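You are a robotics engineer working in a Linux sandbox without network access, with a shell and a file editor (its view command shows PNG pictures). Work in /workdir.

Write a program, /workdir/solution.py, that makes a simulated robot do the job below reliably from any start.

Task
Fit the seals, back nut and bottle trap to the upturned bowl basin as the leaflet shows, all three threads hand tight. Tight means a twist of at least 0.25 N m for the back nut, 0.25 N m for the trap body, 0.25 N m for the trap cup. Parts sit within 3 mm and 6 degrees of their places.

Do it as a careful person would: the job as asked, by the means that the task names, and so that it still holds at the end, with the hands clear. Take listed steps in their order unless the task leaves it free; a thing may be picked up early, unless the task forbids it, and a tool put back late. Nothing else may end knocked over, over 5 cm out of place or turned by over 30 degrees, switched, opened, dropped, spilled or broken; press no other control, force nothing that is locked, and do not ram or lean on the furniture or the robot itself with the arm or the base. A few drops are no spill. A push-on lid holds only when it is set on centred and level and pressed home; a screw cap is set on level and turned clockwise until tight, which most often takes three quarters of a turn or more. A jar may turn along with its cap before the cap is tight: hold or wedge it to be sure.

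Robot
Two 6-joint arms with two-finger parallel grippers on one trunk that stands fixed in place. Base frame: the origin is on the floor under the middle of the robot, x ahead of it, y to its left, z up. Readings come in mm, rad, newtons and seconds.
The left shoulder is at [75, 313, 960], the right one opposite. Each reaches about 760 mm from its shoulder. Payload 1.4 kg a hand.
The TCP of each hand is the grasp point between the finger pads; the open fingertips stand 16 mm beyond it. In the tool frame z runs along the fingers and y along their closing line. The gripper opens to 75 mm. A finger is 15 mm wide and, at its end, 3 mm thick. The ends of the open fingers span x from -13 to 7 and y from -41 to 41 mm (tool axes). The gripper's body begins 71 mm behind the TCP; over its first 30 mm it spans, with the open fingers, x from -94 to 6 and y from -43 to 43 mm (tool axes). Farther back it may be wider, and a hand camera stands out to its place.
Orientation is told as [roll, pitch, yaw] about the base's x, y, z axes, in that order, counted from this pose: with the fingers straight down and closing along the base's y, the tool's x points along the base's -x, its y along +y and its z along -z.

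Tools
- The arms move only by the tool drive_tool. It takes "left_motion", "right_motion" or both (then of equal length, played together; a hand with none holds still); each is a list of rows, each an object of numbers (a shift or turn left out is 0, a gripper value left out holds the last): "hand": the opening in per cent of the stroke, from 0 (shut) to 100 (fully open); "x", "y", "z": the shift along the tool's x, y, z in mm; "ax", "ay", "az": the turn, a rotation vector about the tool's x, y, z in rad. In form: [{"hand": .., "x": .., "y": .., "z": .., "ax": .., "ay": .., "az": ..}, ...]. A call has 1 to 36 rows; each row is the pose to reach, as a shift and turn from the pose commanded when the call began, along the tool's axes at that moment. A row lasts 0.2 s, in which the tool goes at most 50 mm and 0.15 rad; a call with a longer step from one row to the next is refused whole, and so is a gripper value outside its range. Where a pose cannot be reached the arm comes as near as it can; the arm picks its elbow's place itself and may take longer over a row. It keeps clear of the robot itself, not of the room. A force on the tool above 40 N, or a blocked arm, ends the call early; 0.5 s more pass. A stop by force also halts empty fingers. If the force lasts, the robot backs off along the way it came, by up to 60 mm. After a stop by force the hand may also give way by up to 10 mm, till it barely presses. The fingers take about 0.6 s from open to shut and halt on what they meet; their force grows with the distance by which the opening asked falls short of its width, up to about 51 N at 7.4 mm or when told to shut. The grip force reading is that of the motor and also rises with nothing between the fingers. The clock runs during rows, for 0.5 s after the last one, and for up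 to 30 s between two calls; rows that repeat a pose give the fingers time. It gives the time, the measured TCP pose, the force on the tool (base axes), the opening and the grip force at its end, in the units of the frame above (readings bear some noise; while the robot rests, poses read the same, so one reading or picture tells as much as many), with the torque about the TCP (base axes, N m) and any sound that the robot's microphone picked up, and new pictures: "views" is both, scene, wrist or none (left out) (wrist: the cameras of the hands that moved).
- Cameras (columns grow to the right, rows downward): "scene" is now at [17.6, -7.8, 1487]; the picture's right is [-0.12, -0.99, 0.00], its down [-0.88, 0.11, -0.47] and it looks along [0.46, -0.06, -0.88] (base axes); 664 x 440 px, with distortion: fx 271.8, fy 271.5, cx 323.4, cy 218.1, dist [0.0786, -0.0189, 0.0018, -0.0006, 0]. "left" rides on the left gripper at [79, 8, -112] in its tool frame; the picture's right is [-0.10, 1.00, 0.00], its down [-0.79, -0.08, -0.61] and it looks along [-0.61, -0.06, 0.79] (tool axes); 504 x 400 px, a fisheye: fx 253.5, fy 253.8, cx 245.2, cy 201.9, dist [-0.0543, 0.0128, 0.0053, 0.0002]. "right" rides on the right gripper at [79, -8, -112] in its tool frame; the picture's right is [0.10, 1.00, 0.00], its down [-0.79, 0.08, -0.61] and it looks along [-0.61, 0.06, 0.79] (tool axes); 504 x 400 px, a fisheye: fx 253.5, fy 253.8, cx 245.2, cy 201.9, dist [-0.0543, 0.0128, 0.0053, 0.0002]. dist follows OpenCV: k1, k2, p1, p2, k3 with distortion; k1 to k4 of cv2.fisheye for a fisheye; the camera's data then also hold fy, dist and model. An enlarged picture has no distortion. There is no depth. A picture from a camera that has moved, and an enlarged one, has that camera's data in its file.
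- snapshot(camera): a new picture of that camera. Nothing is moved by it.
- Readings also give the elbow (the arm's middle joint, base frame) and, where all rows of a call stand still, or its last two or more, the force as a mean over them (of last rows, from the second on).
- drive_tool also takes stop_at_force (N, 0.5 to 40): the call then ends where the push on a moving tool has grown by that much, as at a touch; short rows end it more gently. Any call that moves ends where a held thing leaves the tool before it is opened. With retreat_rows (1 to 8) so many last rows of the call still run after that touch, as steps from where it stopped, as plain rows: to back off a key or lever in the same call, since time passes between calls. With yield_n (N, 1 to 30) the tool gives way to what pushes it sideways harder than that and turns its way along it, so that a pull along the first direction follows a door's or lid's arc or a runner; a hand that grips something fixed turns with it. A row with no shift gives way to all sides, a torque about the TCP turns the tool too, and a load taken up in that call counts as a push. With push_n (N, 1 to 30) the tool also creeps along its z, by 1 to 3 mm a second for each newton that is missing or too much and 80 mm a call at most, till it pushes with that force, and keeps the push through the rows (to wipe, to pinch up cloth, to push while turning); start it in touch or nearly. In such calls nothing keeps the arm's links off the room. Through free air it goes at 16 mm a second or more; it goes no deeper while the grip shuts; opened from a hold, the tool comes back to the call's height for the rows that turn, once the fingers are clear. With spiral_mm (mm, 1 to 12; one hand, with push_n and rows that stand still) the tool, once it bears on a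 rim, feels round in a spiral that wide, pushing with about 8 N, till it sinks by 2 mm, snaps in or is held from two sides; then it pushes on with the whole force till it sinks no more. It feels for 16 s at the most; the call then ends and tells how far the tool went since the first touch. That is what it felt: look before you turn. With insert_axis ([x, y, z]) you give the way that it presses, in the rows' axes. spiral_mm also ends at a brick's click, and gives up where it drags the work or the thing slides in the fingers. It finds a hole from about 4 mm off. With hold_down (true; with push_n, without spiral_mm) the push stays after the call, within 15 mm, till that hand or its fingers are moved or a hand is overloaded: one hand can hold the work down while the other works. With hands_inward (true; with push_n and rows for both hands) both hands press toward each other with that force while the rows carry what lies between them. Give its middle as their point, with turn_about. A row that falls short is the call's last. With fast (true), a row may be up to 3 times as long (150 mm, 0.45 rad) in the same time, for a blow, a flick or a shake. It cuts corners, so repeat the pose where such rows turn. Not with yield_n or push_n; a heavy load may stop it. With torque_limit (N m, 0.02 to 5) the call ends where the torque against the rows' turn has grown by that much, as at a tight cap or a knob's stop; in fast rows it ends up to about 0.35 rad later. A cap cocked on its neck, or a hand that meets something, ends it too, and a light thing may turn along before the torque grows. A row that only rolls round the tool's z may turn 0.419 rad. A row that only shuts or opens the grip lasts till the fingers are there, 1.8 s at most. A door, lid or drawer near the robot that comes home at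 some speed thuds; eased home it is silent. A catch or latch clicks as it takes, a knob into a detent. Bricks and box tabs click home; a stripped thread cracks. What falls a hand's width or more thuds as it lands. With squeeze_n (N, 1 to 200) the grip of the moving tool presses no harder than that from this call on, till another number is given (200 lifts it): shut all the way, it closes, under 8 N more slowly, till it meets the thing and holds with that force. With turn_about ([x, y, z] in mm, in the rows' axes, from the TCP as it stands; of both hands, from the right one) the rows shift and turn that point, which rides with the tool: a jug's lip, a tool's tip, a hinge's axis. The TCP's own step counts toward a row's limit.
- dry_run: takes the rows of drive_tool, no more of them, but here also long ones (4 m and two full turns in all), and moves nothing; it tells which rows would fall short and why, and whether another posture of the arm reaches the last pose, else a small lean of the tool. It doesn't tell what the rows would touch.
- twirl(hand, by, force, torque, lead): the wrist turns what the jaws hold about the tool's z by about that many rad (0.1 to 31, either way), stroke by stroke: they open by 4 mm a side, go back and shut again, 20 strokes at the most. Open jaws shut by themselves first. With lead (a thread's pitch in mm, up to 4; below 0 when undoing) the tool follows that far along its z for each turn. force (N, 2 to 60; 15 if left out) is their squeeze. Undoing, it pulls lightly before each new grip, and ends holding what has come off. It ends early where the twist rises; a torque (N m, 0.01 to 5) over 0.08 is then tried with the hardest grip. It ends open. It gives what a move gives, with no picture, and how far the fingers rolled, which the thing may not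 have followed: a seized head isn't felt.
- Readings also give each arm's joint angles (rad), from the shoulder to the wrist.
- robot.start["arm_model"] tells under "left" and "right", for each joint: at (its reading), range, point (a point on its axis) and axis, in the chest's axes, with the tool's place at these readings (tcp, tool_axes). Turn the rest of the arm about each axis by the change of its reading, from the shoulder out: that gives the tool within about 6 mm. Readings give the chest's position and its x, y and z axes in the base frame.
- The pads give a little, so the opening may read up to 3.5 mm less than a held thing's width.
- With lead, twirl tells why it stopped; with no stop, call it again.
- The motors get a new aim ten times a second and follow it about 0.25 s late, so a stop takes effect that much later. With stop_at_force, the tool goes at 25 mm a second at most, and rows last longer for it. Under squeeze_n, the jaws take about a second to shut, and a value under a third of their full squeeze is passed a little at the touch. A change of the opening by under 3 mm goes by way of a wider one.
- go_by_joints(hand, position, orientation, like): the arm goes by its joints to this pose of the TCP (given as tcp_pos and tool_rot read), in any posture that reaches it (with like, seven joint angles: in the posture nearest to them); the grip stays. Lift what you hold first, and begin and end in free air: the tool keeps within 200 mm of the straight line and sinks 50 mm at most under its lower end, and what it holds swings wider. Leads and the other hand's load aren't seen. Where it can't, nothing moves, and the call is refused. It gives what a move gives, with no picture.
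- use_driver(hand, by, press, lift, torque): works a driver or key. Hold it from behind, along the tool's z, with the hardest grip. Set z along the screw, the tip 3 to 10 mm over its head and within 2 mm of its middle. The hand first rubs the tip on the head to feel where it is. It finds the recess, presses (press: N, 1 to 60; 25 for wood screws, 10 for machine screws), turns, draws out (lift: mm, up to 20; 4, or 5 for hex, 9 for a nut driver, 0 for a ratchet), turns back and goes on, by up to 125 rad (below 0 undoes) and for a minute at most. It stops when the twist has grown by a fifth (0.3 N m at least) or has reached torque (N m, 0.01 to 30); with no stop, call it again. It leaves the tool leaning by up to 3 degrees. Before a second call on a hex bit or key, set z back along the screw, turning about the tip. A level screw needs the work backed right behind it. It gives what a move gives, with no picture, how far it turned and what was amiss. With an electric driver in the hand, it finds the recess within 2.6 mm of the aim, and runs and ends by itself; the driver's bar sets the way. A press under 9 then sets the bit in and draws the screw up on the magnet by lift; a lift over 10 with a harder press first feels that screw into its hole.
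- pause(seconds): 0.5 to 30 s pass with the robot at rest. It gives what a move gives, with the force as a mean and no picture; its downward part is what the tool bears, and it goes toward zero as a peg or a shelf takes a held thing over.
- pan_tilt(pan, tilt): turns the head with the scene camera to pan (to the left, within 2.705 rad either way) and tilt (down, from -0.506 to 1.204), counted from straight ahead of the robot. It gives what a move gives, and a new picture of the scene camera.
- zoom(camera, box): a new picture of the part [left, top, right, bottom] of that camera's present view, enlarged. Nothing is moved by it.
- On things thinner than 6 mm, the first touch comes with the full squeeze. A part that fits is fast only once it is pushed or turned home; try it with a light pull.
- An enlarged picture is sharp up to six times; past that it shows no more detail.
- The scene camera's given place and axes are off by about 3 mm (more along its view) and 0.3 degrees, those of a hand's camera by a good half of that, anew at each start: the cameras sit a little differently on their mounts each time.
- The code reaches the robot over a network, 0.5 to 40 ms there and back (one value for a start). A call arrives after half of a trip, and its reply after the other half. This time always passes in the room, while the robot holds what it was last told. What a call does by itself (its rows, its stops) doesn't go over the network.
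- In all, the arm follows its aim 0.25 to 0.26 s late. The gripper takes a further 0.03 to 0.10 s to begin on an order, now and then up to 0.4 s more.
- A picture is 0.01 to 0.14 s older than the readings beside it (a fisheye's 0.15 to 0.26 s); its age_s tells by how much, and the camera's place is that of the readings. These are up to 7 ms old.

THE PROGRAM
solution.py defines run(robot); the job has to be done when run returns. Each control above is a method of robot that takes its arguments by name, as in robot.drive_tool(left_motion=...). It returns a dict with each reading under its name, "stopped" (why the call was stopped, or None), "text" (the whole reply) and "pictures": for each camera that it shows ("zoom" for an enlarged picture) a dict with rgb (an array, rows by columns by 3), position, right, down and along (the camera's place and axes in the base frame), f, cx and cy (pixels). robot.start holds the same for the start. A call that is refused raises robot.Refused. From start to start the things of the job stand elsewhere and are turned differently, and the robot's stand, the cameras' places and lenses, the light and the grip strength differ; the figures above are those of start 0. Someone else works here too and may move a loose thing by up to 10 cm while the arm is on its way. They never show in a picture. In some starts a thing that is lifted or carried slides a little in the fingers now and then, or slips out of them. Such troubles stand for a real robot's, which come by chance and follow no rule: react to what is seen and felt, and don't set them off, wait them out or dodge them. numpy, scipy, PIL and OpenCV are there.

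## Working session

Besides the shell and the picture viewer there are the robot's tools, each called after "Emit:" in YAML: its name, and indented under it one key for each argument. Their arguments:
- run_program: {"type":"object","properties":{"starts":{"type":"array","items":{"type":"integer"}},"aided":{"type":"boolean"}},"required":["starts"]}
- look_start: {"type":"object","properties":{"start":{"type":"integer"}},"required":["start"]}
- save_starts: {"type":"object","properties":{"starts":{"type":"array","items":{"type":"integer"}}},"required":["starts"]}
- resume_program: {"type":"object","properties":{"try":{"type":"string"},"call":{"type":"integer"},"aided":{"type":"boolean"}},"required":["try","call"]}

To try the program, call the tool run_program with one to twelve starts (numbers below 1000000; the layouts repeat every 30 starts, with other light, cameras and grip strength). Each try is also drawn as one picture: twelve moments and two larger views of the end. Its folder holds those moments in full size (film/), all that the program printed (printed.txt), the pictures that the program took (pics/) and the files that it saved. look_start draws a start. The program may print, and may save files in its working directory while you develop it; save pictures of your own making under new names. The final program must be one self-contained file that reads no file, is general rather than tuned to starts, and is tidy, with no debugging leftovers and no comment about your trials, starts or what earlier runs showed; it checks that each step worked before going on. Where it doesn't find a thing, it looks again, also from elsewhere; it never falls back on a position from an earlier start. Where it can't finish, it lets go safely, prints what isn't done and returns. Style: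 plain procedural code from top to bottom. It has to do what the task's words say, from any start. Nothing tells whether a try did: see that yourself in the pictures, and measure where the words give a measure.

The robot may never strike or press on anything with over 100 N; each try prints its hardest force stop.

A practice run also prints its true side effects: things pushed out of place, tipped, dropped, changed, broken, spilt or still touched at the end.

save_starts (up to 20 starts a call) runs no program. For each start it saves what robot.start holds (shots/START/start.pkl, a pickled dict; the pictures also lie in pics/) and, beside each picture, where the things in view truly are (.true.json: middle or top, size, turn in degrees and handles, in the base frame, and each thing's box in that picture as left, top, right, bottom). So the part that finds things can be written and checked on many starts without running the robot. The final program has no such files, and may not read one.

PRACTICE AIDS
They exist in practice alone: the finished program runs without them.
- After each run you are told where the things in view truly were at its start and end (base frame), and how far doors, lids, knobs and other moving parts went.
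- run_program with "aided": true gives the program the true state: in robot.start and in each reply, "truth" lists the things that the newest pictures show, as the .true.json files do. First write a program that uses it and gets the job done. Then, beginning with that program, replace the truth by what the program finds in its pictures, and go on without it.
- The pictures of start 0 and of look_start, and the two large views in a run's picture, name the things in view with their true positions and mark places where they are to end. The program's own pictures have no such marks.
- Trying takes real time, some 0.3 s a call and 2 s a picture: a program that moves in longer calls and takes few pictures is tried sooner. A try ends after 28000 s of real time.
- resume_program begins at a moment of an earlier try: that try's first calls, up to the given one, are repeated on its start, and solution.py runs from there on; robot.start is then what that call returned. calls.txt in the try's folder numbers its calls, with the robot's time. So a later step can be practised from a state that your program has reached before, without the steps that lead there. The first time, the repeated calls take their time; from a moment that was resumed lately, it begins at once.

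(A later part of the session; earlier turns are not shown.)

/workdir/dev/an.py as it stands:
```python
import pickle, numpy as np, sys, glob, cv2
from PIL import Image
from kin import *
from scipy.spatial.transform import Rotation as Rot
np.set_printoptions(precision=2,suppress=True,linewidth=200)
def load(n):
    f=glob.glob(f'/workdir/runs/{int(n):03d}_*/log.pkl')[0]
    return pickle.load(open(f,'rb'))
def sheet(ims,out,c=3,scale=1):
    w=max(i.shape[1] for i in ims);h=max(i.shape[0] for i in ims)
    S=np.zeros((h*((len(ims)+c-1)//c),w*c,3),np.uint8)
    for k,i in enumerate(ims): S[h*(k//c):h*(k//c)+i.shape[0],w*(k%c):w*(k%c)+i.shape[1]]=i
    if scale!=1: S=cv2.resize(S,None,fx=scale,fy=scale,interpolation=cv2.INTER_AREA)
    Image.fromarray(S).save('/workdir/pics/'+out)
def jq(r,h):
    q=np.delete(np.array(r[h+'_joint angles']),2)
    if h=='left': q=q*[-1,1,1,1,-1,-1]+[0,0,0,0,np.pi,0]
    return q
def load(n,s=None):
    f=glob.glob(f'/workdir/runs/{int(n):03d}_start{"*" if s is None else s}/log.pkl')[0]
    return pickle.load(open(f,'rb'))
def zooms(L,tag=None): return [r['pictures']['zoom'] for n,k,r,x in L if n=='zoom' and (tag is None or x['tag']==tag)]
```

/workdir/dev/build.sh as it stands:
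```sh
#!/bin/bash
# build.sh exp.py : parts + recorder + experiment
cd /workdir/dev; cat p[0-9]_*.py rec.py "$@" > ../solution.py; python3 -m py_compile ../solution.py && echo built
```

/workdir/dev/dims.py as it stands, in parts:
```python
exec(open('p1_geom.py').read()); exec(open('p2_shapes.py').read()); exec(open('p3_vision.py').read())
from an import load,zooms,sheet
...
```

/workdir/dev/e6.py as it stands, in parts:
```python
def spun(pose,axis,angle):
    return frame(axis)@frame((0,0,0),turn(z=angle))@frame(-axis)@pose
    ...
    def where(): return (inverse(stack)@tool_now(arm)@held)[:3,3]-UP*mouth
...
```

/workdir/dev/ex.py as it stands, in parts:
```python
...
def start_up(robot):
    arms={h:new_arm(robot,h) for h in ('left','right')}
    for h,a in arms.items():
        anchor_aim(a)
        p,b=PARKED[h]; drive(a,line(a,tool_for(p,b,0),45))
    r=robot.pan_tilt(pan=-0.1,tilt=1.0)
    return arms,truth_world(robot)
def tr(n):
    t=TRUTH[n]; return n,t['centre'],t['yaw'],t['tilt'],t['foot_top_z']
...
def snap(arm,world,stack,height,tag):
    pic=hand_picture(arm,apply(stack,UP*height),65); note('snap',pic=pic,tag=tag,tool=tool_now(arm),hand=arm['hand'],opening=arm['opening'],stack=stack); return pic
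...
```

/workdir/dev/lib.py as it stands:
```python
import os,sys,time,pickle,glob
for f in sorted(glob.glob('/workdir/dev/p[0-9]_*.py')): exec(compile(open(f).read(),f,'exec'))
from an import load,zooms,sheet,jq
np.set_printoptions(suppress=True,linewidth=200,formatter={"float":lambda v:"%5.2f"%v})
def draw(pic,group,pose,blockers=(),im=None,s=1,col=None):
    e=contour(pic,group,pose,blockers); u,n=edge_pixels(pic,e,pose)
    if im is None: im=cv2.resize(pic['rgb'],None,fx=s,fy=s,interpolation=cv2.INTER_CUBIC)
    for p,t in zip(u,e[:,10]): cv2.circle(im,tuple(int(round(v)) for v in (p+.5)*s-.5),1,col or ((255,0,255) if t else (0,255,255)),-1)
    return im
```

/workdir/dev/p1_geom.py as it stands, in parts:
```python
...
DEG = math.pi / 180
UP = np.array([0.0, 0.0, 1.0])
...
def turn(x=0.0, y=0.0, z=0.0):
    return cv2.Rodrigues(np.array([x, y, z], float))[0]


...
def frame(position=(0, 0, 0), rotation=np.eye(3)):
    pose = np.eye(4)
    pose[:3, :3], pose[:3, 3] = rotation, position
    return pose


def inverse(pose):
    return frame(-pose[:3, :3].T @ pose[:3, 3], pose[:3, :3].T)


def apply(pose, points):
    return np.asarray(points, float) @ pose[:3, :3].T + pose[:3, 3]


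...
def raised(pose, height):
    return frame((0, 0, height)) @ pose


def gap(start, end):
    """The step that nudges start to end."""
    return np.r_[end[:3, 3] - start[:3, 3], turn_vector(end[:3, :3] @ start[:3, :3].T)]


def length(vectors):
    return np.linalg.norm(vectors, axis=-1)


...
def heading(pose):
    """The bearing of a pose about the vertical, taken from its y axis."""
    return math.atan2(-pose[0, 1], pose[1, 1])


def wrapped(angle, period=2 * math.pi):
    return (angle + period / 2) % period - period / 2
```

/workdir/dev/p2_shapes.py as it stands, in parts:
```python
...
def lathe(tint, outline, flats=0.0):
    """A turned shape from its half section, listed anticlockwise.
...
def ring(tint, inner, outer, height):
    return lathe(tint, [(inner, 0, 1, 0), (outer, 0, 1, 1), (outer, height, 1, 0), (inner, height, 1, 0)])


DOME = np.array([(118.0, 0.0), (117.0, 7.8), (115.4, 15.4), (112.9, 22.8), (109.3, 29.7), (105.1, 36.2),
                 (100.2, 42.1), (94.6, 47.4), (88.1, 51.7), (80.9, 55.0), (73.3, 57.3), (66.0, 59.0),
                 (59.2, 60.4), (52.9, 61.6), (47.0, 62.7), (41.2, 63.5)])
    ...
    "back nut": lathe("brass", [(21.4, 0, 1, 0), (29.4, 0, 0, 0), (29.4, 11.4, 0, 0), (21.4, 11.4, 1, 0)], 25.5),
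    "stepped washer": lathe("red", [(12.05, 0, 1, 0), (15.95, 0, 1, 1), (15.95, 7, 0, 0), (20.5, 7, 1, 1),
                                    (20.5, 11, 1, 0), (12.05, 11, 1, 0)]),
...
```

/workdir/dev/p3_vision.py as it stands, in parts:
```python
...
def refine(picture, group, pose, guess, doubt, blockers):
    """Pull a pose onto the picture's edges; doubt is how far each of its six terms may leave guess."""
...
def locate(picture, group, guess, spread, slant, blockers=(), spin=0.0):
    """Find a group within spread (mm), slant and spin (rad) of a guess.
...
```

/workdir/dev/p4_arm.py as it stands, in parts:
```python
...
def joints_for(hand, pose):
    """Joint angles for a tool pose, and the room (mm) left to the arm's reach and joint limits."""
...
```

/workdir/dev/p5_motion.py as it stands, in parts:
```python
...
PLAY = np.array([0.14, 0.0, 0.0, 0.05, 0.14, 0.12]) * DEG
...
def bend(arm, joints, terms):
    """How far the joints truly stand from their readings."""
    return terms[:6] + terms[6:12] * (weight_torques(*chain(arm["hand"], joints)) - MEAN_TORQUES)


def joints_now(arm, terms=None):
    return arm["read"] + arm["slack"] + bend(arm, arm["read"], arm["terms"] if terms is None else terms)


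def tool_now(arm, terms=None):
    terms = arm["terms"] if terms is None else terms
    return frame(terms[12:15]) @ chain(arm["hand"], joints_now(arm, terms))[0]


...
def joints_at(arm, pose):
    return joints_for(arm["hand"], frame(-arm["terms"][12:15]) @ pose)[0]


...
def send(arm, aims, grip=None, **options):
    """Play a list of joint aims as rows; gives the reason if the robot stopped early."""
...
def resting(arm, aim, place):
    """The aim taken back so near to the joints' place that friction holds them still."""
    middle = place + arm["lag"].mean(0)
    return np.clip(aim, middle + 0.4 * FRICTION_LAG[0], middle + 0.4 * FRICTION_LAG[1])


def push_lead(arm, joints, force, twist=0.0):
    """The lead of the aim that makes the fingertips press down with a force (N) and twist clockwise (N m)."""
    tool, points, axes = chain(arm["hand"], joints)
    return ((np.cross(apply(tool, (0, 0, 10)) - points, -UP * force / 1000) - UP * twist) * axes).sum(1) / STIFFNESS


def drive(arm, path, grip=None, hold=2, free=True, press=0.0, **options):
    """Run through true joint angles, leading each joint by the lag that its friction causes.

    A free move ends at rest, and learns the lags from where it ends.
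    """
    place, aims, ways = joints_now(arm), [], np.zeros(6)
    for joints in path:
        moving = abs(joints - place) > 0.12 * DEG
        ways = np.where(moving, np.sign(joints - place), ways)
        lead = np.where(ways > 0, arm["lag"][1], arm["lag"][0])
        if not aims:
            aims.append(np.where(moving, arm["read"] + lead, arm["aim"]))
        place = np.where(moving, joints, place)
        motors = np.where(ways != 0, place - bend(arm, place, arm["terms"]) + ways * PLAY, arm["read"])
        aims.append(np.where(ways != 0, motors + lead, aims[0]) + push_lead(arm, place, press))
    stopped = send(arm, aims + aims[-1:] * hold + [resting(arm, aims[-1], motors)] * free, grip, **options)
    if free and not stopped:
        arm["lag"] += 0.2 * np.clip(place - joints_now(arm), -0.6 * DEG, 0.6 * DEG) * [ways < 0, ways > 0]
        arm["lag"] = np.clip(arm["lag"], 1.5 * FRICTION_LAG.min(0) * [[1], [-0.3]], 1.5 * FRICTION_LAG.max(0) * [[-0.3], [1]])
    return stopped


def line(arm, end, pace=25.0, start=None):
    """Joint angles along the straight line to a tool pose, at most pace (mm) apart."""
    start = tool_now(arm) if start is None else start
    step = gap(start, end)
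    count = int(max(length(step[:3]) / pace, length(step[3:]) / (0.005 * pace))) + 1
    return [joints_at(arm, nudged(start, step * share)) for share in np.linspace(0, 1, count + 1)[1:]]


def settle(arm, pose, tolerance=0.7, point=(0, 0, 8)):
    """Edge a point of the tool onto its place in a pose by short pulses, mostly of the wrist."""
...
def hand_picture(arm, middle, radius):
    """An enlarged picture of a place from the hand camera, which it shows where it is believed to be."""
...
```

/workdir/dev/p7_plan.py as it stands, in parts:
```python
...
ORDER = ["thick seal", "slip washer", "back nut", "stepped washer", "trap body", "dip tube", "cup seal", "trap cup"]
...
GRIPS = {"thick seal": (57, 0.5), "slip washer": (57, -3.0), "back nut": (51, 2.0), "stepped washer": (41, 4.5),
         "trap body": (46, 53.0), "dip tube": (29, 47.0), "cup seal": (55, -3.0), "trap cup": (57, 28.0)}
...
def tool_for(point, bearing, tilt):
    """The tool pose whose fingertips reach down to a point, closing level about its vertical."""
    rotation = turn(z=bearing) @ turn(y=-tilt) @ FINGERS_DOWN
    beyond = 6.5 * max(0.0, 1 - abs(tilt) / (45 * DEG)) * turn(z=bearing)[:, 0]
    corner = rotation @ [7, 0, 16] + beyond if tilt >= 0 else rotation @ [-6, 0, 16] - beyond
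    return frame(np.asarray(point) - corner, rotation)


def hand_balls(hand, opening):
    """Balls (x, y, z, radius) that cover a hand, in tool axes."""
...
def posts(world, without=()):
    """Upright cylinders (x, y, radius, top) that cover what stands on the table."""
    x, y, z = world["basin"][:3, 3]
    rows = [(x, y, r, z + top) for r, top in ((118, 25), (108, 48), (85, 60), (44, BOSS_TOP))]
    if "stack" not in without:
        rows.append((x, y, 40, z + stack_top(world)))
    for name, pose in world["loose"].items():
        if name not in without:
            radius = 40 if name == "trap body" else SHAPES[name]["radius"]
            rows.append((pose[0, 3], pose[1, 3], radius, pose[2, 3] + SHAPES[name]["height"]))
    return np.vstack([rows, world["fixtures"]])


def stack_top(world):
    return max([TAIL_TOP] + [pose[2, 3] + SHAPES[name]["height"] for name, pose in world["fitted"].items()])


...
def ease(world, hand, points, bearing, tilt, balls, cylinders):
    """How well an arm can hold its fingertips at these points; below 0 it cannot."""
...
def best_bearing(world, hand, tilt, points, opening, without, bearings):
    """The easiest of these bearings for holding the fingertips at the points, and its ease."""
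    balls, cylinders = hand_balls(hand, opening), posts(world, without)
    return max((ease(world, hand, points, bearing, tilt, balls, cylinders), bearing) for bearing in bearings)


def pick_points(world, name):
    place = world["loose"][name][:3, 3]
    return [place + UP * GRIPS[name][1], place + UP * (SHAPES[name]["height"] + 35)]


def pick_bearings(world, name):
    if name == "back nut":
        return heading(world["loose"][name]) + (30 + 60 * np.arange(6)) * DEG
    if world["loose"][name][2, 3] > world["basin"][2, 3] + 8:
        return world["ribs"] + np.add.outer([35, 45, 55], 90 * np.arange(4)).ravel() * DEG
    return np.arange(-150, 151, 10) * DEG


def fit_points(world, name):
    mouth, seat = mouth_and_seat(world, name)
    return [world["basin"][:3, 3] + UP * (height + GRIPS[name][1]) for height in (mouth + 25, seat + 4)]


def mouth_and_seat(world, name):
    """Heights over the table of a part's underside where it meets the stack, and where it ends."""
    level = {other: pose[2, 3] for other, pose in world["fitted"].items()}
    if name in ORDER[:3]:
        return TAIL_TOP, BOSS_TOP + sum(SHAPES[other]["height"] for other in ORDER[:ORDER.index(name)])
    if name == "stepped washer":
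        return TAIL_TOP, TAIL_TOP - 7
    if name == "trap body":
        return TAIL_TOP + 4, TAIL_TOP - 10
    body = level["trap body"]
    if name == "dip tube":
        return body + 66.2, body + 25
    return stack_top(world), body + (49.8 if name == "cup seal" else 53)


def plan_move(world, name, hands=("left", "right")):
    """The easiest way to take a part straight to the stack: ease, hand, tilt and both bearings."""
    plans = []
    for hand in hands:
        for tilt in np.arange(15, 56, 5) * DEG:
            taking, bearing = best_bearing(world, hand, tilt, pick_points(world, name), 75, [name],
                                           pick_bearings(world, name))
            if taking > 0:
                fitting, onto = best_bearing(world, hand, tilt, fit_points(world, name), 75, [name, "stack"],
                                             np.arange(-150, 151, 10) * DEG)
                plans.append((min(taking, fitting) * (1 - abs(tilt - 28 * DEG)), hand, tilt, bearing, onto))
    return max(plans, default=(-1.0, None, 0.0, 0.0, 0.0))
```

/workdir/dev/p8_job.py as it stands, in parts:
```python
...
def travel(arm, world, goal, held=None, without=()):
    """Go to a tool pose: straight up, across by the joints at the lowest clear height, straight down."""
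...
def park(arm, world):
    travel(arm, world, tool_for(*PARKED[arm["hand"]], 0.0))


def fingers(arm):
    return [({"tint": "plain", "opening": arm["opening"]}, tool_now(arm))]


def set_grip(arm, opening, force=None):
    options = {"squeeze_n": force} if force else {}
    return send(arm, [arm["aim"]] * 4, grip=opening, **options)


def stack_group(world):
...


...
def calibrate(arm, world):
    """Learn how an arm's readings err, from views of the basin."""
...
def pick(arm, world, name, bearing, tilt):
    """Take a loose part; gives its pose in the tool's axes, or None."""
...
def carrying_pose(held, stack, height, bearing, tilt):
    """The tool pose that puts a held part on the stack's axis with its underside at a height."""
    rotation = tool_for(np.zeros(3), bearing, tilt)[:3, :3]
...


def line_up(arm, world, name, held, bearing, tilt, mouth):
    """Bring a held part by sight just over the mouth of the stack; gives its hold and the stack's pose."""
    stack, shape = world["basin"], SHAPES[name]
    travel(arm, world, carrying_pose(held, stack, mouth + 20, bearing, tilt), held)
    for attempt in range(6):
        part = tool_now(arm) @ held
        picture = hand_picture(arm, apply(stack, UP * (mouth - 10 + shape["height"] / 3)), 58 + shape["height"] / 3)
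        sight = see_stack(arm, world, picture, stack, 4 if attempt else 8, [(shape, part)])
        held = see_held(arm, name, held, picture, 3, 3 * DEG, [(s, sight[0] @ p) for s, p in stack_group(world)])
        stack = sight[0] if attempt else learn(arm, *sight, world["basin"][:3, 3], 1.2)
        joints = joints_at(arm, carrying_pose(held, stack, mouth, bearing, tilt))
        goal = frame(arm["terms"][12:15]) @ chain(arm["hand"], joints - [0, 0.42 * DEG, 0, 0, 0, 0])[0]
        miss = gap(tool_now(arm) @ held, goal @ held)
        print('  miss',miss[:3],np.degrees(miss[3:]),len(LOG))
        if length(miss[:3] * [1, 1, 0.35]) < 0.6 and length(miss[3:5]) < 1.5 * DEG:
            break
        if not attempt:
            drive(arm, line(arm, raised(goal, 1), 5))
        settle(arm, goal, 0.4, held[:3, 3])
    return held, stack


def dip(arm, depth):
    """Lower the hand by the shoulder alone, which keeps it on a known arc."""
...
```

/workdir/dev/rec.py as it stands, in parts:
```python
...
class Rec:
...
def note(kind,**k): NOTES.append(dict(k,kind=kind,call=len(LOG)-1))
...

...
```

```bash
cd /workdir/dev; python3 - <<'E'
s=open('p2_shapes.py').read()
a=s.index('DOME = '); b=s.index('    "stepped washer": lathe')
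s=s[:a]+'''DOME = np.array([(118.0, 0.0), (115.9, 7.7), (114.0, 15.2), (111.9, 22.6), (108.9, 29.6), (104.9, 36.1),
                 (99.8, 42.0), (94.2, 47.2), (88.4, 51.9), (82.2, 55.9), (75.7, 59.1), (68.8, 61.5),
                 (61.7, 63.0), (54.8, 63.9), (48.2, 64.4), (42.1, 64.8)])
BOSS_TOP, TAIL_TOP = 74.0, 114.0
BASIN = [
    (lathe("white", [(0, 0, 0, 0)] + [(r, z, -1, 0.4) for r, z in DOME] + [(0, 64, 0, 0)]), frame()),
    (lathe("plain", [(0, 0, 0, 0), (44.75, 0, 0.5, 0), (43.1, 6.6, 0.5, 0), (0, 6.6, 0, 0)]), frame(UP * 67.4)),
    (lathe("brass", [(16.2, 0, 0, 0), (20.73, 0, 1, 1), (20.73, 38, 0.5, 0), (19.6, 40, 1, 0),
                     (17.15, 40, 0, 0), (16.2, 39, 1, 0)]), frame(UP * BOSS_TOP))]

SHAPES = {
    "thick seal": lathe("black", [(21.4, 0, 1, 0), (28.5, 0, 1, 1), (28.5, 8.7, 0.5, 0), (22.6, 8.7, -1, 0),
                                  (21.4, 7.5, 0.5, 0)]),
    "slip washer": ring("blue", 22.0, 28.5, 3.9),
    "back nut": lathe("brass", [(21.6, 0, 1, 0), (29.4, 0, 0, 0), (29.4, 11.6, 0, 0), (21.6, 11.6, 1, 0)], 25.5),
'''+s[b:]
open('p2_shapes.py','w').write(s)

s=open('p1_geom.py').read()
s=s.replace('''def gap(start''','''def spun(pose, point, angle):
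    """The pose turned about the vertical through a point."""
    return frame(point, turn(z=angle)) @ frame(-point) @ pose


def gap(start''')
open('p1_geom.py','w').write(s)

s=open('p5_motion.py').read()
a=s.index('    place, aims, ways = joints_now(arm), [], np.zeros(6)'); b=s.index('    stopped = send(arm, aims')
s=s[:a]+'''    place, aims, ways = joints_now(arm), [], np.zeros(6)
    still = resting(arm, arm["aim"], arm["read"])
    for joints in path:
        moving = abs(joints - place) > 0.12 * DEG
        ways = np.where(moving, np.sign(joints - place), ways)
        lead = np.where(ways > 0, arm["lag"][1], arm["lag"][0])
        if not aims:
            aims.append(np.where(moving, arm["read"] + lead, still))
        place = np.where(moving, joints, place)
        motors = np.where(ways != 0, place - bend(arm, place, arm["terms"]) + ways * PLAY, arm["read"])
        aims.append(np.where(ways != 0, motors + lead, still) + push_lead(arm, place, press))
'''+s[b:]
s=s.replace('''def line(arm, end''','''def relax(arm):
    """Take the strain out of an arm, so that it stays put when it lets go."""
    send(arm, [resting(arm, arm["aim"], arm["read"])] * 2)


def line(arm, end''')
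open('p5_motion.py','w').write(s)

s=open('p7_plan.py').read()
a=s.index('def fit_points')
s=s[:a]+'''def fit_points(world, name):
    mouth, seat = mouth_and_seat(world, name)
    return [world["basin"][:3, 3] + UP * (height + GRIPS[name][1]) for height in (mouth + 20, seat + 4)]


def mouth_and_seat(world, name):
    """Heights over the table of a part's underside where it meets the stack, and where it ends."""
    if name in ORDER[:3]:
        return TAIL_TOP, BOSS_TOP + (0, 9, 13)[ORDER.index(name)]
    if name == "stepped washer":
        return TAIL_TOP, TAIL_TOP - 7
    if name == "trap body":
        return TAIL_TOP + 4, TAIL_TOP - 12
    body = world["fitted"]["trap body"][2, 3]
    if name == "dip tube":
        return body + 66.2, body + 25
    return stack_top(world), body + (49.8 if name == "cup seal" else 53)


def plan_move(world, name, hands=("left", "right")):
    """The easiest way to take a part straight to the stack: merit, hand, tilt and both bearings."""
    plans = []
    for hand in hands:
        for tilt in np.arange(18, 63, 4) * DEG:
            taking, bearing = best_bearing(world, hand, tilt, pick_points(world, name), 75, [name],
                                           pick_bearings(world, name))
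            if taking > 0:
                fitting, onto = best_bearing(world, hand, tilt, fit_points(world, name), 75, [name, "stack"],
                                             np.arange(-150, 151, 10) * DEG)
                if fitting > 0:
                    plans.append((min(taking, fitting, 0.8) + 0.5 - 0.7 * abs(tilt - 30 * DEG), hand, tilt, bearing, onto))
    return max(plans, default=(-1.0, None, 0.0, 0.0, 0.0))


def plan_strokes(world, name, height, sweep, hands=("left", "right")):
    """The easiest way to turn a part on the stack by sweep: merit, hand, tilt and the first bearing."""
    point, cylinders = world["basin"][:3, 3] + UP * height, posts(world, [name, "stack"])
    bearings, count, plans = np.arange(-150, 151, 10) * DEG, round(sweep / (10 * DEG)) + 1, []
    for hand in hands:
        balls = hand_balls(hand, 75)
        for tilt in np.arange(20, 61, 5) * DEG:
            merits = [min(ease(world, hand, [point], bearing, tilt, balls, cylinders),
                          joints_for(hand, tool_for(point, bearing, tilt))[1] / 90) for bearing in bearings]
            plans += [(min(merits[index:index + count]) - 0.3 * tilt, hand, tilt, bearings[index + count - 1])
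                      for index in range(len(bearings) - count + 1)]
    return max(plans)
'''
open('p7_plan.py','w').write(s)
E
cat > k3.py <<'E'
from lib import *
import json
def truth(s):
    d={}
    for c in ['scene','left','right']:
        for t in json.load(open(f'../shots/{s}/pics/000_{c}.true.json'))['things']: d[t['name']]=t
    return d
B={1:(535,-150),2:(585,-200),9:(535,-200),13:(585,0),19:(535,-150),27:(535,-50)}
def tworld(s):
    T=truth(s); b=T['bowl basin']['centre'][:2] if 'bowl basin' in T else B[s]
    world={'basin':frame([*b,725]),'fitted':{},'loose':{},'fixtures':np.zeros((0,4))}
    for n in ORDER: world['loose'][n]=frame([*T[n]['centre'][:2],T[n]['foot_top_z'][0]],turn(z=T[n]['yaw']*DEG))
    world['ribs']=T['washer board']['yaw']*DEG
    return world
if __name__=='__main__':
  for s in map(int,sys.argv[1:]):
    w=tworld(s); o=f'{s:2d} {int(w["basin"][0,3])},{int(w["basin"][1,3]):4d}'; t=time.time()
    for n in ORDER:
        p=plan_move(w,n); o+=f' |{(p[1] or "-")[0]}{p[2]/DEG:.0f} {p[0]:.1f}'
        seat=mouth_and_seat(w,n)[1]; del w['loose'][n]; w['fitted'][n]=frame(UP*seat)
        if n in('back nut','trap cup'):
            p=plan_strokes(w,n,seat+GRIPS[n][1]+3,60*DEG); o+=f' [{p[1][0]}{p[2]/DEG:.0f},{p[3]/DEG:.0f} {p[0]+.3*p[2]:.1f}]'
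    print(o,round(time.time()-t))
E
(python3 k3.py $(seq 0 14) > /tmp/a.txt & python3 k3.py $(seq 15 29) > /tmp/b.txt; wait; cat /tmp/a.txt /tmp/b.txt)
```

```text
 0 535, -50 |-0 -1.0 |l34 0.6 |l34 1.1 [r30,60 0.5] |l38 1.2 |r30 1.3 |r34 1.3 |r34 1.3 |r34 1.3 [r45,60 0.9] 5
 1 535,-150 |-0 -1.0 |r46 0.5 |r30 1.1 [r20,50 0.5] |r38 1.2 |r30 1.3 |r38 1.2 |r30 1.3 |r30 1.3 [r35,50 0.9] 5
 2 585,-200 |-0 -1.0 |r34 0.7 |r38 1.1 [r30,40 0.5] |r30 1.3 |r30 1.3 |r34 1.3 |r30 1.3 |r58 0.5 [r45,40 0.9] 4
 3 535,-100 |-0 -1.0 |l38 0.6 |l38 0.7 [r25,50 0.5] |r42 1.2 |r30 1.3 |r30 1.3 |r30 1.2 |r30 1.3 [r40,50 0.9] 5
 4 535,-100 |-0 -1.0 |l38 0.6 |l42 1.0 [r25,50 0.5] |l42 1.2 |r30 1.3 |r30 1.3 |l50 1.1 |r30 1.3 [r40,50 0.9] 5
 5 535,-100 |-0 -1.0 |l38 0.6 |l46 1.0 [r25,50 0.5] |l42 1.1 |r30 1.3 |r30 1.3 |r34 1.2 |r30 1.3 [r40,50 0.9] 4
 6 585,-150 |-0 -1.0 |r42 0.5 |-0 -1.0 [r30,50 0.5] |r30 1.3 |r30 1.3 |r38 1.2 |r34 1.3 |r42 1.2 [r50,50 0.8] 5
 7 535, -50 |-0 -1.0 |l34 0.6 |l34 1.1 [r30,60 0.5] |l38 1.2 |r30 1.3 |r34 1.3 |r38 1.2 |r34 1.3 [r45,60 0.9] 5
 8 585,-100 |-0 -1.0 |l46 0.5 |r50 0.7 [r35,50 0.5] |l50 0.9 |r34 1.3 |r38 1.2 |r50 1.1 |r38 1.2 [r50,50 0.9] 4
15 535, -50 |-0 -1.0 |l34 0.6 |l34 1.1 [r30,60 0.5] |l38 1.2 |r30 1.3 |r34 1.3 |r34 1.3 |r34 1.3 [r45,60 0.9] 4Traceback (most recent call last):
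  File "/workdir/dev/k3.py", line 17, in <module>
    w=tworld(s); o=f'{s:2d} {int(w["basin"][0,3])},{int(w["basin"][1,3]):4d}'; t=time.time()
  File "/workdir/dev/k3.py", line 13, in tworld
    world['ribs']=T['washer board']['yaw']*DEG
                  ~^^^^^^^^^^^^^^^^
KeyError: 'washer board'
Traceback (most recent call last):
  File "/workdir/dev/k3.py", line 17, in <module>
    w=tworld(s); o=f'{s:2d} {int(w["basin"][0,3])},{int(w["basin"][1,3]):4d}'; t=time.time()
  File "/workdir/dev/k3.py", line 13, in tworld
    world['ribs']=T['washer board']['yaw']*DEG
                  ~^^^^^^^^^^^^^^^^
KeyError: 'washer board'
```

```bash
cd /workdir/dev; python3 - <<'E'
s=open('p7_plan.py').read()
s=s.replace('''((118, 25), (108, 48), (85, 60), (44, BOSS_TOP))]
    if "stack" not in without:
        rows.append((x, y, 40, z + stack_top(world)))''','''((118, 27), (109, 45), (96, 58), (76, 62))]
    if "stack" not in without:
        rows.append((x, y, 44, z + stack_top(world)))''')
open('p7_plan.py','w').write(s)
s=open('k3.py').read()
s=s.replace("T['washer board']['yaw']","T['slip washer']['yaw']")
open('k3.py','w').write(s)
E
(python3 k3.py $(seq 0 14) > /tmp/a.txt & python3 k3.py $(seq 15 29) > /tmp/b.txt; wait; cat /tmp/a.txt /tmp/b.txt)
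```

```text
 0 535, -50 |l34 1.0 |l38 1.2 |l34 1.1 [r35,60 0.9] |l38 1.2 |r30 1.3 |r34 1.3 |r34 1.3 |r34 1.3 [r45,60 0.9] 5
 1 535,-150 |l50 0.7 |l50 1.0 |r30 1.3 [r25,50 0.9] |r38 1.2 |r30 1.3 |r38 1.2 |r30 1.3 |r30 1.3 [r35,50 0.9] 5
 2 585,-200 |-0 -1.0 |r38 1.2 |r38 1.2 [r35,40 0.9] |r30 1.3 |r30 1.3 |r34 1.3 |r30 1.3 |r58 0.5 [r45,40 0.9] 4
 3 535,-100 |l42 0.9 |l42 1.2 |l38 0.7 [r30,50 0.9] |r42 1.2 |r30 1.3 |r30 1.3 |r30 1.3 |r30 1.3 [r40,50 0.9] 5
 4 535,-100 |l42 0.9 |l42 1.2 |l42 1.1 [r30,50 0.9] |l42 1.2 |r30 1.3 |r30 1.3 |l50 1.1 |r30 1.3 [r40,50 0.9] 5
 5 535,-100 |l42 0.9 |l42 1.1 |l46 1.1 [r30,50 0.9] |l42 1.1 |r30 1.3 |r30 1.3 |r34 1.2 |r30 1.3 [r40,50 0.9] 4
 6 585,-150 |-0 -1.0 |r42 1.0 |-0 -1.0 [r40,50 0.9] |r30 1.3 |r30 1.3 |r38 1.2 |r34 1.3 |r42 1.2 [r50,50 0.8] 4
 7 535, -50 |l38 0.9 |l38 1.2 |l38 1.2 [r35,60 0.9] |l38 1.2 |r30 1.3 |r34 1.3 |r38 1.2 |r34 1.3 [r45,60 0.9] 5
 8 585,-100 |-0 -1.0 |l50 1.0 |r50 0.7 [r45,50 0.9] |l50 0.9 |r34 1.3 |r38 1.2 |r50 1.1 |r38 1.2 [r50,50 0.9] 4
 9 535,-200 |r30 1.0 |r42 1.1 |-0 -1.0 [r25,40 0.9] |r30 1.3 |r30 1.3 |r30 1.3 |r30 1.3 |r30 1.3 [r35,40 0.9] 5
10 535,-150 |l50 0.7 |r30 1.3 |l50 0.8 [r25,50 0.9] |r30 1.3 |r30 1.3 |r30 1.3 |r30 1.3 |r34 1.3 [r35,50 0.9] 5
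11 535,-200 |-0 -1.0 |r30 1.3 |-0 -1.0 [r25,40 0.9] |r30 1.3 |r30 1.3 |r30 1.3 |r30 1.3 |r30 1.3 [r35,40 0.9] 5
12 535,-100 |r30 1.0 |l42 1.2 |r30 1.3 [r30,50 0.9] |l42 1.2 |r30 1.3 |r30 1.3 |r42 1.2 |r30 1.3 [r40,50 0.9] 5
13 585,   0 |l38 0.9 |l38 1.2 |-0 -1.0 [l55,0 0.9] |l42 1.2 |r42 1.1 |r50 1.1 |l46 1.1 |r50 1.1 [r60,60 0.9] 4
14 585,-150 |-0 -1.0 |l54 0.4 |-0 -1.0 [r40,50 0.9] |r46 1.1 |r30 1.3 |r42 1.2 |r34 1.3 |r38 1.2 [r50,50 0.8] 4
15 535, -50 |l38 0.9 |l38 1.2 |l38 1.2 [r35,60 0.9] |l38 1.2 |r30 1.3 |r34 1.3 |r34 1.3 |r34 1.3 [r45,60 0.9] 5
16 535,-100 |l42 0.9 |l42 1.2 |-0 -1.0 [r30,50 0.9] |l42 1.2 |r30 1.3 |r30 1.3 |l50 1.1 |r30 1.3 [r40,50 0.9] 5
17 535, -50 |-0 -1.0 |l38 1.2 |l38 1.2 [r35,60 0.9] |l38 1.2 |r30 1.3 |r34 1.3 |r38 1.2 |r34 1.3 [r45,60 0.9] 4
18 535,   0 |r30 1.0 |l30 1.3 |l30 1.3 [r45,60 0.9] |l30 1.3 |r34 1.3 |r38 1.2 |l38 1.2 |r38 1.2 [r50,60 0.9] 6
19 535,-150 |l50 0.6 |l50 1.0 |r30 1.3 [r25,50 0.9] |r42 1.2 |r30 1.3 |r34 1.3 |r30 1.3 |r34 1.3 [r35,50 0.9] 5
20 535, -50 |l42 0.9 |l38 1.2 |l38 1.2 [r35,60 0.9] |l38 1.2 |r30 1.3 |r34 1.3 |r34 1.3 |r34 1.3 [r45,60 0.9] 5
21 535,-100 |l42 0.9 |l42 1.2 |r30 1.3 [r30,50 0.9] |l42 1.2 |r30 1.3 |r30 1.3 |r38 1.2 |r30 1.3 [r40,50 0.9] 5
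22 535, -50 |l34 1.0 |l38 1.1 |l38 1.2 [r35,60 0.9] |l38 1.2 |r30 1.3 |r34 1.3 |r30 1.3 |r34 1.3 [r45,60 0.9] 5
23 535,-100 |l42 0.9 |l42 1.1 |l42 1.2 [r30,50 0.9] |r34 1.3 |r30 1.3 |r30 1.3 |r30 1.3 |r30 1.3 [r40,50 0.9] 5
24 535,-100 |l42 0.9 |l42 1.2 |l42 1.2 [r30,50 0.9] |r42 1.2 |r30 1.3 |r42 1.2 |r30 1.3 |r30 1.3 [r40,50 0.9] 5
25 535,-200 |r30 1.0 |r34 1.2 |-0 -1.0 [r25,40 0.9] |r30 1.3 |r30 1.3 |r30 1.3 |r30 1.3 |r30 1.3 [r35,40 0.9] 5
26 535,-100 |l42 0.9 |l42 1.2 |r30 1.3 [r30,50 0.9] |r42 1.2 |r30 1.3 |r30 1.3 |r30 1.3 |r30 1.3 [r40,50 0.9] 5
27 535, -50 |l34 1.0 |l38 1.2 |l38 1.2 [r35,60 0.9] |l38 1.2 |r30 1.3 |r34 1.3 |r34 1.3 |r34 1.3 [r45,60 0.9] 5
28 585,   0 |l38 0.9 |l38 1.2 |r38 1.2 [r55,60 0.9] |l42 1.2 |r42 1.1 |r50 1.1 |l46 1.1 |r50 1.1 [r60,60 0.9] 4
29 520,  25 |l30 1.0 |r34 1.2 |r30 1.3 [l35,0 0.9] |r30 1.3 |r50 1.1 |l34 1.3 |l30 1.3 |r42 1.2 [l45,0 0.9] 6
```

```bash
cd /workdir/dev; cat >> p8_job.py <<'E'
def sink(arm, held, stack, floor, limit=3.0):
    """Lower a held part down the stack to a height, pressing up to limit (N) where it sticks; gives where it ends."""
    def height():
        return apply(inverse(stack), apply(tool_now(arm), held[:3, 3]))[2]

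    rotation, press = tool_now(arm)[:3, :3], 0.0
    while height() > floor + 1 and press <= limit:
        before = height()
        step = min(before - floor, 4 if press else 12)
        goal = frame(apply(tool_now(arm), held[:3, 3]) - UP * step - rotation @ held[:3, 3], rotation)
        drive(arm, line(arm, goal, 3), free=False, press=press)
        print('    sink',press,round(before,1),round(height(),1))
        press = 0.0 if before - height() > 0.45 * step else press + 1.0
    return height()


def put_on(arm, world, name, held, bearing, tilt, floor):
    """Thread a held part onto the stack down to a height; gives its hold, the stack's pose and its height."""
    mouth = mouth_and_seat(world, name)[0]
    stack = world["basin"]
    travel(arm, world, carrying_pose(held, stack, mouth + 20, bearing, tilt), held)
    for attempt in range(4):
        held, stack = line_up(arm, world, name, held, stack, bearing, tilt, mouth, attempt == 0)
        print('  truth',tr(name))
        dip(arm, 8)
        height = sink(arm, held, stack, floor)
        snap(arm,world,stack,mouth,name); print('  truth',tr(name))
        if height < mouth - 4:
            break
        drive(arm, line(arm, raised(tool_now(arm), mouth + 7 - height), 4))
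    return held, stack, height


def let_go(arm, rise):
    relax(arm)
    set_grip(arm, 75)
    drive(arm, line(arm, raised(tool_now(arm), rise), 10))


def see_fitted(arm, world, name, stack, place, spread=5):
    """The stack's pose, and the placing and sureness of a part that should sit on it near place."""
    shape = SHAPES[name]
    middle = place[2, 3] + shape["height"] / 3 - 8
    picture = hand_picture(arm, apply(stack, UP * middle), 52 + shape["height"] / 3 + spread)
    whole = stack_group(world) + [(shape, place)]
    stack, quality, _ = locate(picture, whole, stack, spread, spread * 0.25 * DEG, fingers(arm), 8 * DEG)
    blockers = fingers(arm) + [(other, stack @ placing) for other, placing in whole[:-1]]
    doubt = np.array([0.3, 0.3, 5, 0.005, 0.005, 0.2])
    fits = [refine(picture, [(shape, frame())], stack @ raised(place, up), stack @ place, doubt, blockers) for up in (-3, 0, 3)]
    seen, sureness, _ = max(fits, key=lambda fit: fit[1])
    note('fitted',name=name,pic=picture,seen=seen,stack=stack,q=sureness,tool=tool_now(arm),hand=arm['hand'],opening=arm['opening'],fitted=dict(world['fitted']))
    print('  fitted',name,(inverse(stack)@seen)[:3,3],round(np.degrees(heading(seen))),round(quality,2),round(sureness,2))
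    return stack, inverse(stack) @ seen, sureness


def stroke(arm, axis, angle):
    start = tool_now(arm)
    turns = np.linspace(0, angle, int(angle / (4 * DEG)) + 2)[1:]
    return drive(arm, [joints_at(arm, raised(spun(start, axis, -a), -2.3 * a / (2 * math.pi))) for a in turns], free=False, press=0.7)
E
python3 - <<'E'
s=open('/workdir/dev/p8_job.py').read()
s=s.replace('''def line_up(arm, world, name, held, bearing, tilt, mouth):''','''def line_up(arm, world, name, held, stack, bearing, tilt, mouth, afar):''')
s=s.replace('''    stack, shape = world["basin"], SHAPES[name]
    travel(arm, world, carrying_pose(held, stack, mouth + 20, bearing, tilt), held)
    for attempt in range(6):
''','''    shape = SHAPES[name]
    for attempt in range(0 if afar else 1, 6):
''')
s=s.replace("if length(miss[:3] * [1, 1, 0.35]) < 0.6 and","if length(miss[:3] * [1, 1, 0.3]) < 0.6 + 0.12 * attempt and")
open('/workdir/dev/p8_job.py','w').write(s)
E
cat > e7.py <<'E'
def main(robot):
    arms,world=start_up(robot)
    used=set(); last=[None]
    def use(hand):
        if last[0] not in (None,hand): park(arms[last[0]],world)
        last[0]=hand
        if hand not in used: calibrate(arms[hand],world); used.add(hand)
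        return arms[hand]
    for name in ORDER:
        plan=plan_move(world,name); print('#',name,plan[:2],np.degrees(plan[2:]))
        _,hand,tilt,bearing,onto=plan; arm=use(hand)
        held=pick(arm,world,name,bearing,tilt)
        if held is None: return
        mouth,seat=mouth_and_seat(world,name)
        floor=seat+max(0.5,2-GRIPS[name][1]) if name in ORDER[:2] else 92 if name=='back nut' else seat-20 if name in('dip tube','trap body','trap cup') else seat
        held,stack,h=put_on(arm,world,name,held,onto,tilt,floor)
        if h>mouth-4: return
        place=frame(UP*(seat if name in ORDER[:2] else h),turn(z=heading(tool_now(arm)@held)))
        let_go(arm,mouth-h+22)
        stack,place,q=see_fitted(arm,world,name,stack,place); print('  truth',tr(name))
        if name in('back nut','trap body','trap cup'):
            tip=GRIPS[name][1]+(2 if name=='back nut' else 0)
            world['fitted'][name]=place
            _,hand,tilt,hi=plan_strokes(world,name,place[2,3]+tip-4,60*DEG); print('  strokes',hand,np.degrees([tilt,hi]))
            arm=use(hand); stack=world['basin']; b=hi
            travel(arm,world,tool_for(apply(stack,UP*(stack_top(world)+20)),b,tilt))
            del world['fitted'][name]
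            tight=False
            for k in range(30):
                stack,place,q=see_fitted(arm,world,name,stack,place,4 if k else 7)
                if name=='back nut': b=hi+wrapped(heading(stack@place)+30*DEG-hi+(20*DEG if k==0 else 0),60*DEG)-(20*DEG if k==0 else 0)
                goal=tool_for(apply(stack,UP*(place[2,3]+tip)),b,tilt)
                if k==0:
                    drive(arm,line(arm,raised(goal,stack_top(world)-place[2,3]+15),8)); drive(arm,line(arm,goal,8)); continue
                settle(arm,goal,1.0); set_grip(arm,0,35)
                sweep=heading(tool_now(arm))-(hi-60*DEG); inhand=inverse(tool_now(arm))@stack@place; inhand[1,3]=0
                n=3 if (k<16 and name=='back nut') else 1
                for part in range(4//n):
                    stroke(arm,apply(tool_now(arm),inhand[:3,3]),sweep/(4//n)); r=arm['reply']
                    if n==1 and (name=='back nut' or part==3 or r[hand+'_ft_torque'][2]>.25): snap(arm,world,stack,place[2,3],'turn')
                    print('   turn',k,round(np.degrees(heading(tool_now(arm))),1),r[hand+'_ft_torque'],r[hand+'_force'],np.degrees(arm['aim']-arm['read']).round(1),tr(name)[1:3],TRUTH['bowl basin']['centre'][:2],TRUTH['bowl basin']['yaw'],arm['opening'])
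                    if r[hand+'_ft_torque'][2]>.55 or abs(TRUTH['bowl basin']['yaw']+90)>8+8*ORDER.index(name)/2: tight=True; break
                place=frame(place[:3,3]*UP-UP*.38,turn(z=heading(tool_now(arm)@inhand))); stack=frame(stack[:3,3])
                relax(arm); set_grip(arm,75)
                if tight: break
                t0=tool_now(arm); axis=apply(stack,UP*place[2,3]); t1=tool_for(apply(stack,UP*(place[2,3]+tip)),heading(t0),tilt)
                drive(arm,[joints_at(arm,spun(t1,axis,a)) for a in np.linspace(0,hi-heading(t0),10)[1:]])
            drive(arm,line(arm,raised(tool_now(arm),50),10))
            stack,place,q=see_fitted(arm,world,name,stack,place); print('  truth',tr(name))
        world['fitted'][name]=frame(place[:3,3]*UP,turn(z=heading(stack@place)))
E
./build.sh ex.py e7.py
```

```text
built
```

Emit:
run_program:
  starts: [18,0]
  aided: true

```text
start 18: the program ran to its end; ended at 2043 s after 1123 calls; force stops 0; side effects: none; picture: runs/016_start18/film.png
truly, at the start (base frame, mm): thick seal middle [359.0, 186.0, 729.0], turned -170.0 degrees; slip washer middle [470.0, 370.0, 742.0], turned -84.0 degrees; stepped washer middle [478.0, 296.0, 745.0], turned -84.0 degrees; dip tube middle [470.0, -193.0, 756.0], turned -174.0 degrees; cup seal middle [487.0, 221.0, 742.0], turned -84.0 degrees; back nut middle [630.0, 307.0, 731.0], turned 53.0 degrees; trap body middle [384.0, -227.0, 758.0], turned 65.0 degrees; trap cup middle [528.0, -313.0, 751.0], turned -117.0 degrees; washer board middle [478.0, 296.0, 732.0], turned -84.0 degrees; bowl basin middle [535.0, 0.0, 782.0], turned -90.0 degrees
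truly, at the end (base frame, mm): thick seal middle [536.0, 0.0, 803.0], turned 160.0 degrees; slip washer middle [535.0, 0.0, 810.0], turned -175.0 degrees; stepped washer middle [535.0, 0.0, 837.0], turned -65.0 degrees; dip tube middle [536.0, 0.0, 892.0], turned -155.0 degrees; cup seal middle [534.0, 0.0, 883.0], turned -84.0 degrees; back nut middle [535.0, 0.0, 818.0], turned -9.0 degrees; trap body middle [529.0, 1.0, 864.0], turned 76.0 degrees; trap cup middle [535.0, 0.0, 917.0], turned 13.0 degrees; bowl basin middle [535.0, 0.0, 782.0], turned -90.0 degrees; leaflet middle [831.0, -47.0, 858.0], turned -94.0 degrees; washer board middle [479.0, 296.0, 732.0], turned -84.0 degrees
0.08  -0.03 216.5 ] -154 0.39 0.5
   turn 26 44.9 [-0.06, 0.06, 0.08] [7.5, 2.7, 2.6] [ 0.6 -1.5  0.6 -0.9  1.   0.8] ([535.0, 0.0, 917.0], 13.0) [535.0, 0.0] -90.0 0.1
   turn 26 29.8 [-0.07, 0.06, 0.05] [5.4, 2.9, 2.1] [ 0.5 -1.5  0.8 -1.3  0.8  0.7] ([535.0, 0.0, 917.0], 13.0) [535.0, 0.0] -90.0 0.1
   turn 26 14.6 [0.06, -0.06, 0.08] [-6.2, -6.1, -3.0] [ 0.5  1.3 -1.6  0.8  0.6  0.7] ([535.0, 0.0, 917.0], 13.0) [535.0, 0.0] -90.0 0.1
   turn 26 -0.2 [0.06, -0.04, 0.07] [-5.0, -6.5, -2.8] [ 0.5  1.4 -2.1  1.5  0.9  1. ] ([535.0, 0.0, 917.0], 13.0) [535.0, 0.0] -90.0 0.1
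  fitted trap cup [  0.01   0.   213.95] 146 0.34 0.43
   turn 27 44.8 [-0.06, 0.04, 0.1] [7.4, 3.0, 2.7] [ 0.5 -1.3  0.2 -0.7  0.8  0.8] ([535.0, 0.0, 917.0], 13.0) [535.0, 0.0] -90.0 0.0
   turn 27 29.6 [-0.03, 0.04, 0.07] [6.1, 3.2, 2.1] [ 0.5 -1.3  0.5 -1.   0.8  0.7] ([535.0, 0.0, 917.0], 13.0) [535.0, 0.0] -90.0 0.0
   turn 27 14.8 [0.04, -0.06, 0.08] [-7.6, -5.7, -2.5] [ 0.4  1.3 -1.5  0.8  0.8  0.8] ([535.0, 0.0, 917.0], 13.0) [535.0, 0.0] -90.0 0.0
   turn 27 -0.0 [0.07, -0.05, 0.09] [-5.9, -7.3, -1.7] [ 0.5  1.6 -2.1  1.3  0.9  0.8] ([535.0, 0.0, 917.0], 13.0) [535.0, 0.0] -90.0 0.0
  fitted trap cup [  0.01  -0.03 214.28] 86 0.34 0.44
   turn 28 44.7 [-0.05, 0.06, 0.05] [7.5, 2.6, 2.2] [ 0.4 -1.4  0.5 -0.8  0.6  0.6] ([535.0, 0.0, 917.0], 13.0) [535.0, 0.0] -90.0 0.0
   turn 28 29.7 [-0.04, 0.1, 0.08] [5.6, 3.2, 0.6] [ 0.4 -1.3  0.5 -1.2  0.9  0.6] ([535.0, 0.0, 917.0], 13.0) [535.0, 0.0] -90.0 0.0
   turn 28 14.7 [0.02, -0.05, 0.1] [-6.1, -4.1, -2.3] [ 0.5  1.4 -1.6  1.1  0.9  0.7] ([535.0, 0.0, 917.0], 13.0) [535.0, 0.0] -90.0 0.0
   turn 28 -0.1 [0.07, -0.07, 0.09] [-5.8, -6.6, -3.6] [ 0.5  1.5 -2.1  1.3  1.   0.7] ([535.0, 0.0, 917.0], 13.0) [535.0, 0.0] -90.0 0.0
  fitted trap cup [ -0.02   0.01 213.22] 24 0.36 0.34
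   turn 29 44.7 [-0.03, 0.07, 0.03] [6.3, 2.3, 0.6] [ 0.5 -1.3  0.6 -1.   0.9  0.7] ([535.0, 0.0, 917.0], 13.0) [535.0, 0.0] -90.0 0.0
   turn 29 29.6 [-0.05, 0.06, 0.06] [6.0, 3.0, 1.6] [ 0.5 -1.3  0.5 -1.   0.8  0.6] ([535.0, 0.0, 917.0], 13.0) [535.0, 0.0] -90.0 0.0
   turn 29 14.5 [0.06, -0.06, 0.08] [-6.0, -6.0, -3.8] [ 0.5  1.2 -1.5  0.8  0.8  0.7] ([535.0, 0.0, 917.0], 13.0) [535.0, 0.0] -90.0 0.0
   turn 29 -0.2 [0.08, -0.02, 0.09] [-4.5, -6.1, -2.5] [ 0.5  1.4 -2.   1.4  0.9  0.8] ([535.0, 0.0, 917.0], 13.0) [535.0, 0.0] -90.0 0.0
  fitted trap cup [ -0.02  -0.01 216.17] -36 0.33 0.33
  truth ('trap cup', [535.0, 0.0, 917.0], 13.0, 0, [891.0, 944.0])

start 0: the program ran to its end; ended at 38 s after 15 calls; force stops 0; side effects: none; picture: runs/016_start0/film.png
truly, at the start (base frame, mm): thick seal middle [587.0, 323.0, 729.0], turned 126.0 degrees; slip washer middle [470.0, 298.0, 742.0], turned -93.0 degrees; stepped washer middle [465.0, 223.0, 745.0], turned -93.0 degrees; dip tube middle [515.0, -248.0, 756.0], turned 88.0 degrees; cup seal middle [461.0, 148.0, 742.0], turned -93.0 degrees; back nut middle [639.0, 197.0, 731.0], turned 86.0 degrees; trap body middle [376.0, -239.0, 758.0], turned -27.0 degrees; trap cup middle [466.0, -437.0, 751.0], turned 5.0 degrees; bowl basin middle [535.0, -50.0, 782.0], turned -90.0 degrees; washer board middle [465.0, 223.0, 732.0], turned -93.0 degrees
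truly, at the end (base frame, mm): thick seal middle [582.0, 252.0, 729.0], turned 128.0 degrees; slip washer middle [470.0, 298.0, 742.0], turned -93.0 degrees; stepped washer middle [465.0, 223.0, 745.0], turned -93.0 degrees; dip tube middle [515.0, -248.0, 756.0], turned 88.0 degrees; cup seal middle [461.0, 148.0, 742.0], turned -93.0 degrees; back nut middle [639.0, 197.0, 731.0], turned 86.0 degrees; trap body middle [376.0, -239.0, 758.0], turned -27.0 degrees; trap cup middle [466.0, -437.0, 751.0], turned 5.0 degrees; washer board middle [465.0, 223.0, 732.0], turned -93.0 degrees; bowl basin middle [535.0, -50.0, 782.0], turned -90.0 degrees; leaflet middle [803.0, -38.0, 858.0], turned -84.0 degrees
# thick seal (np.float64(0.9684329555807814), 'left') [ 34.   0. -40.]
  fingers [-1.36 -0.67  1.54] 0.9697894069422078
  stack [3.99 0.07 3.18] [ 0.68 -0.96] 0.83
  stack [ 4.44 -2.57  1.73] [-0.28 -1.25] 0.81
  stack [-1.62  0.31  0.01] [0.03 0.38] 0.85
  part thick seal [-1.75 -0.8  -9.67] [-0.02  0.13  0.  ] 0.08
```

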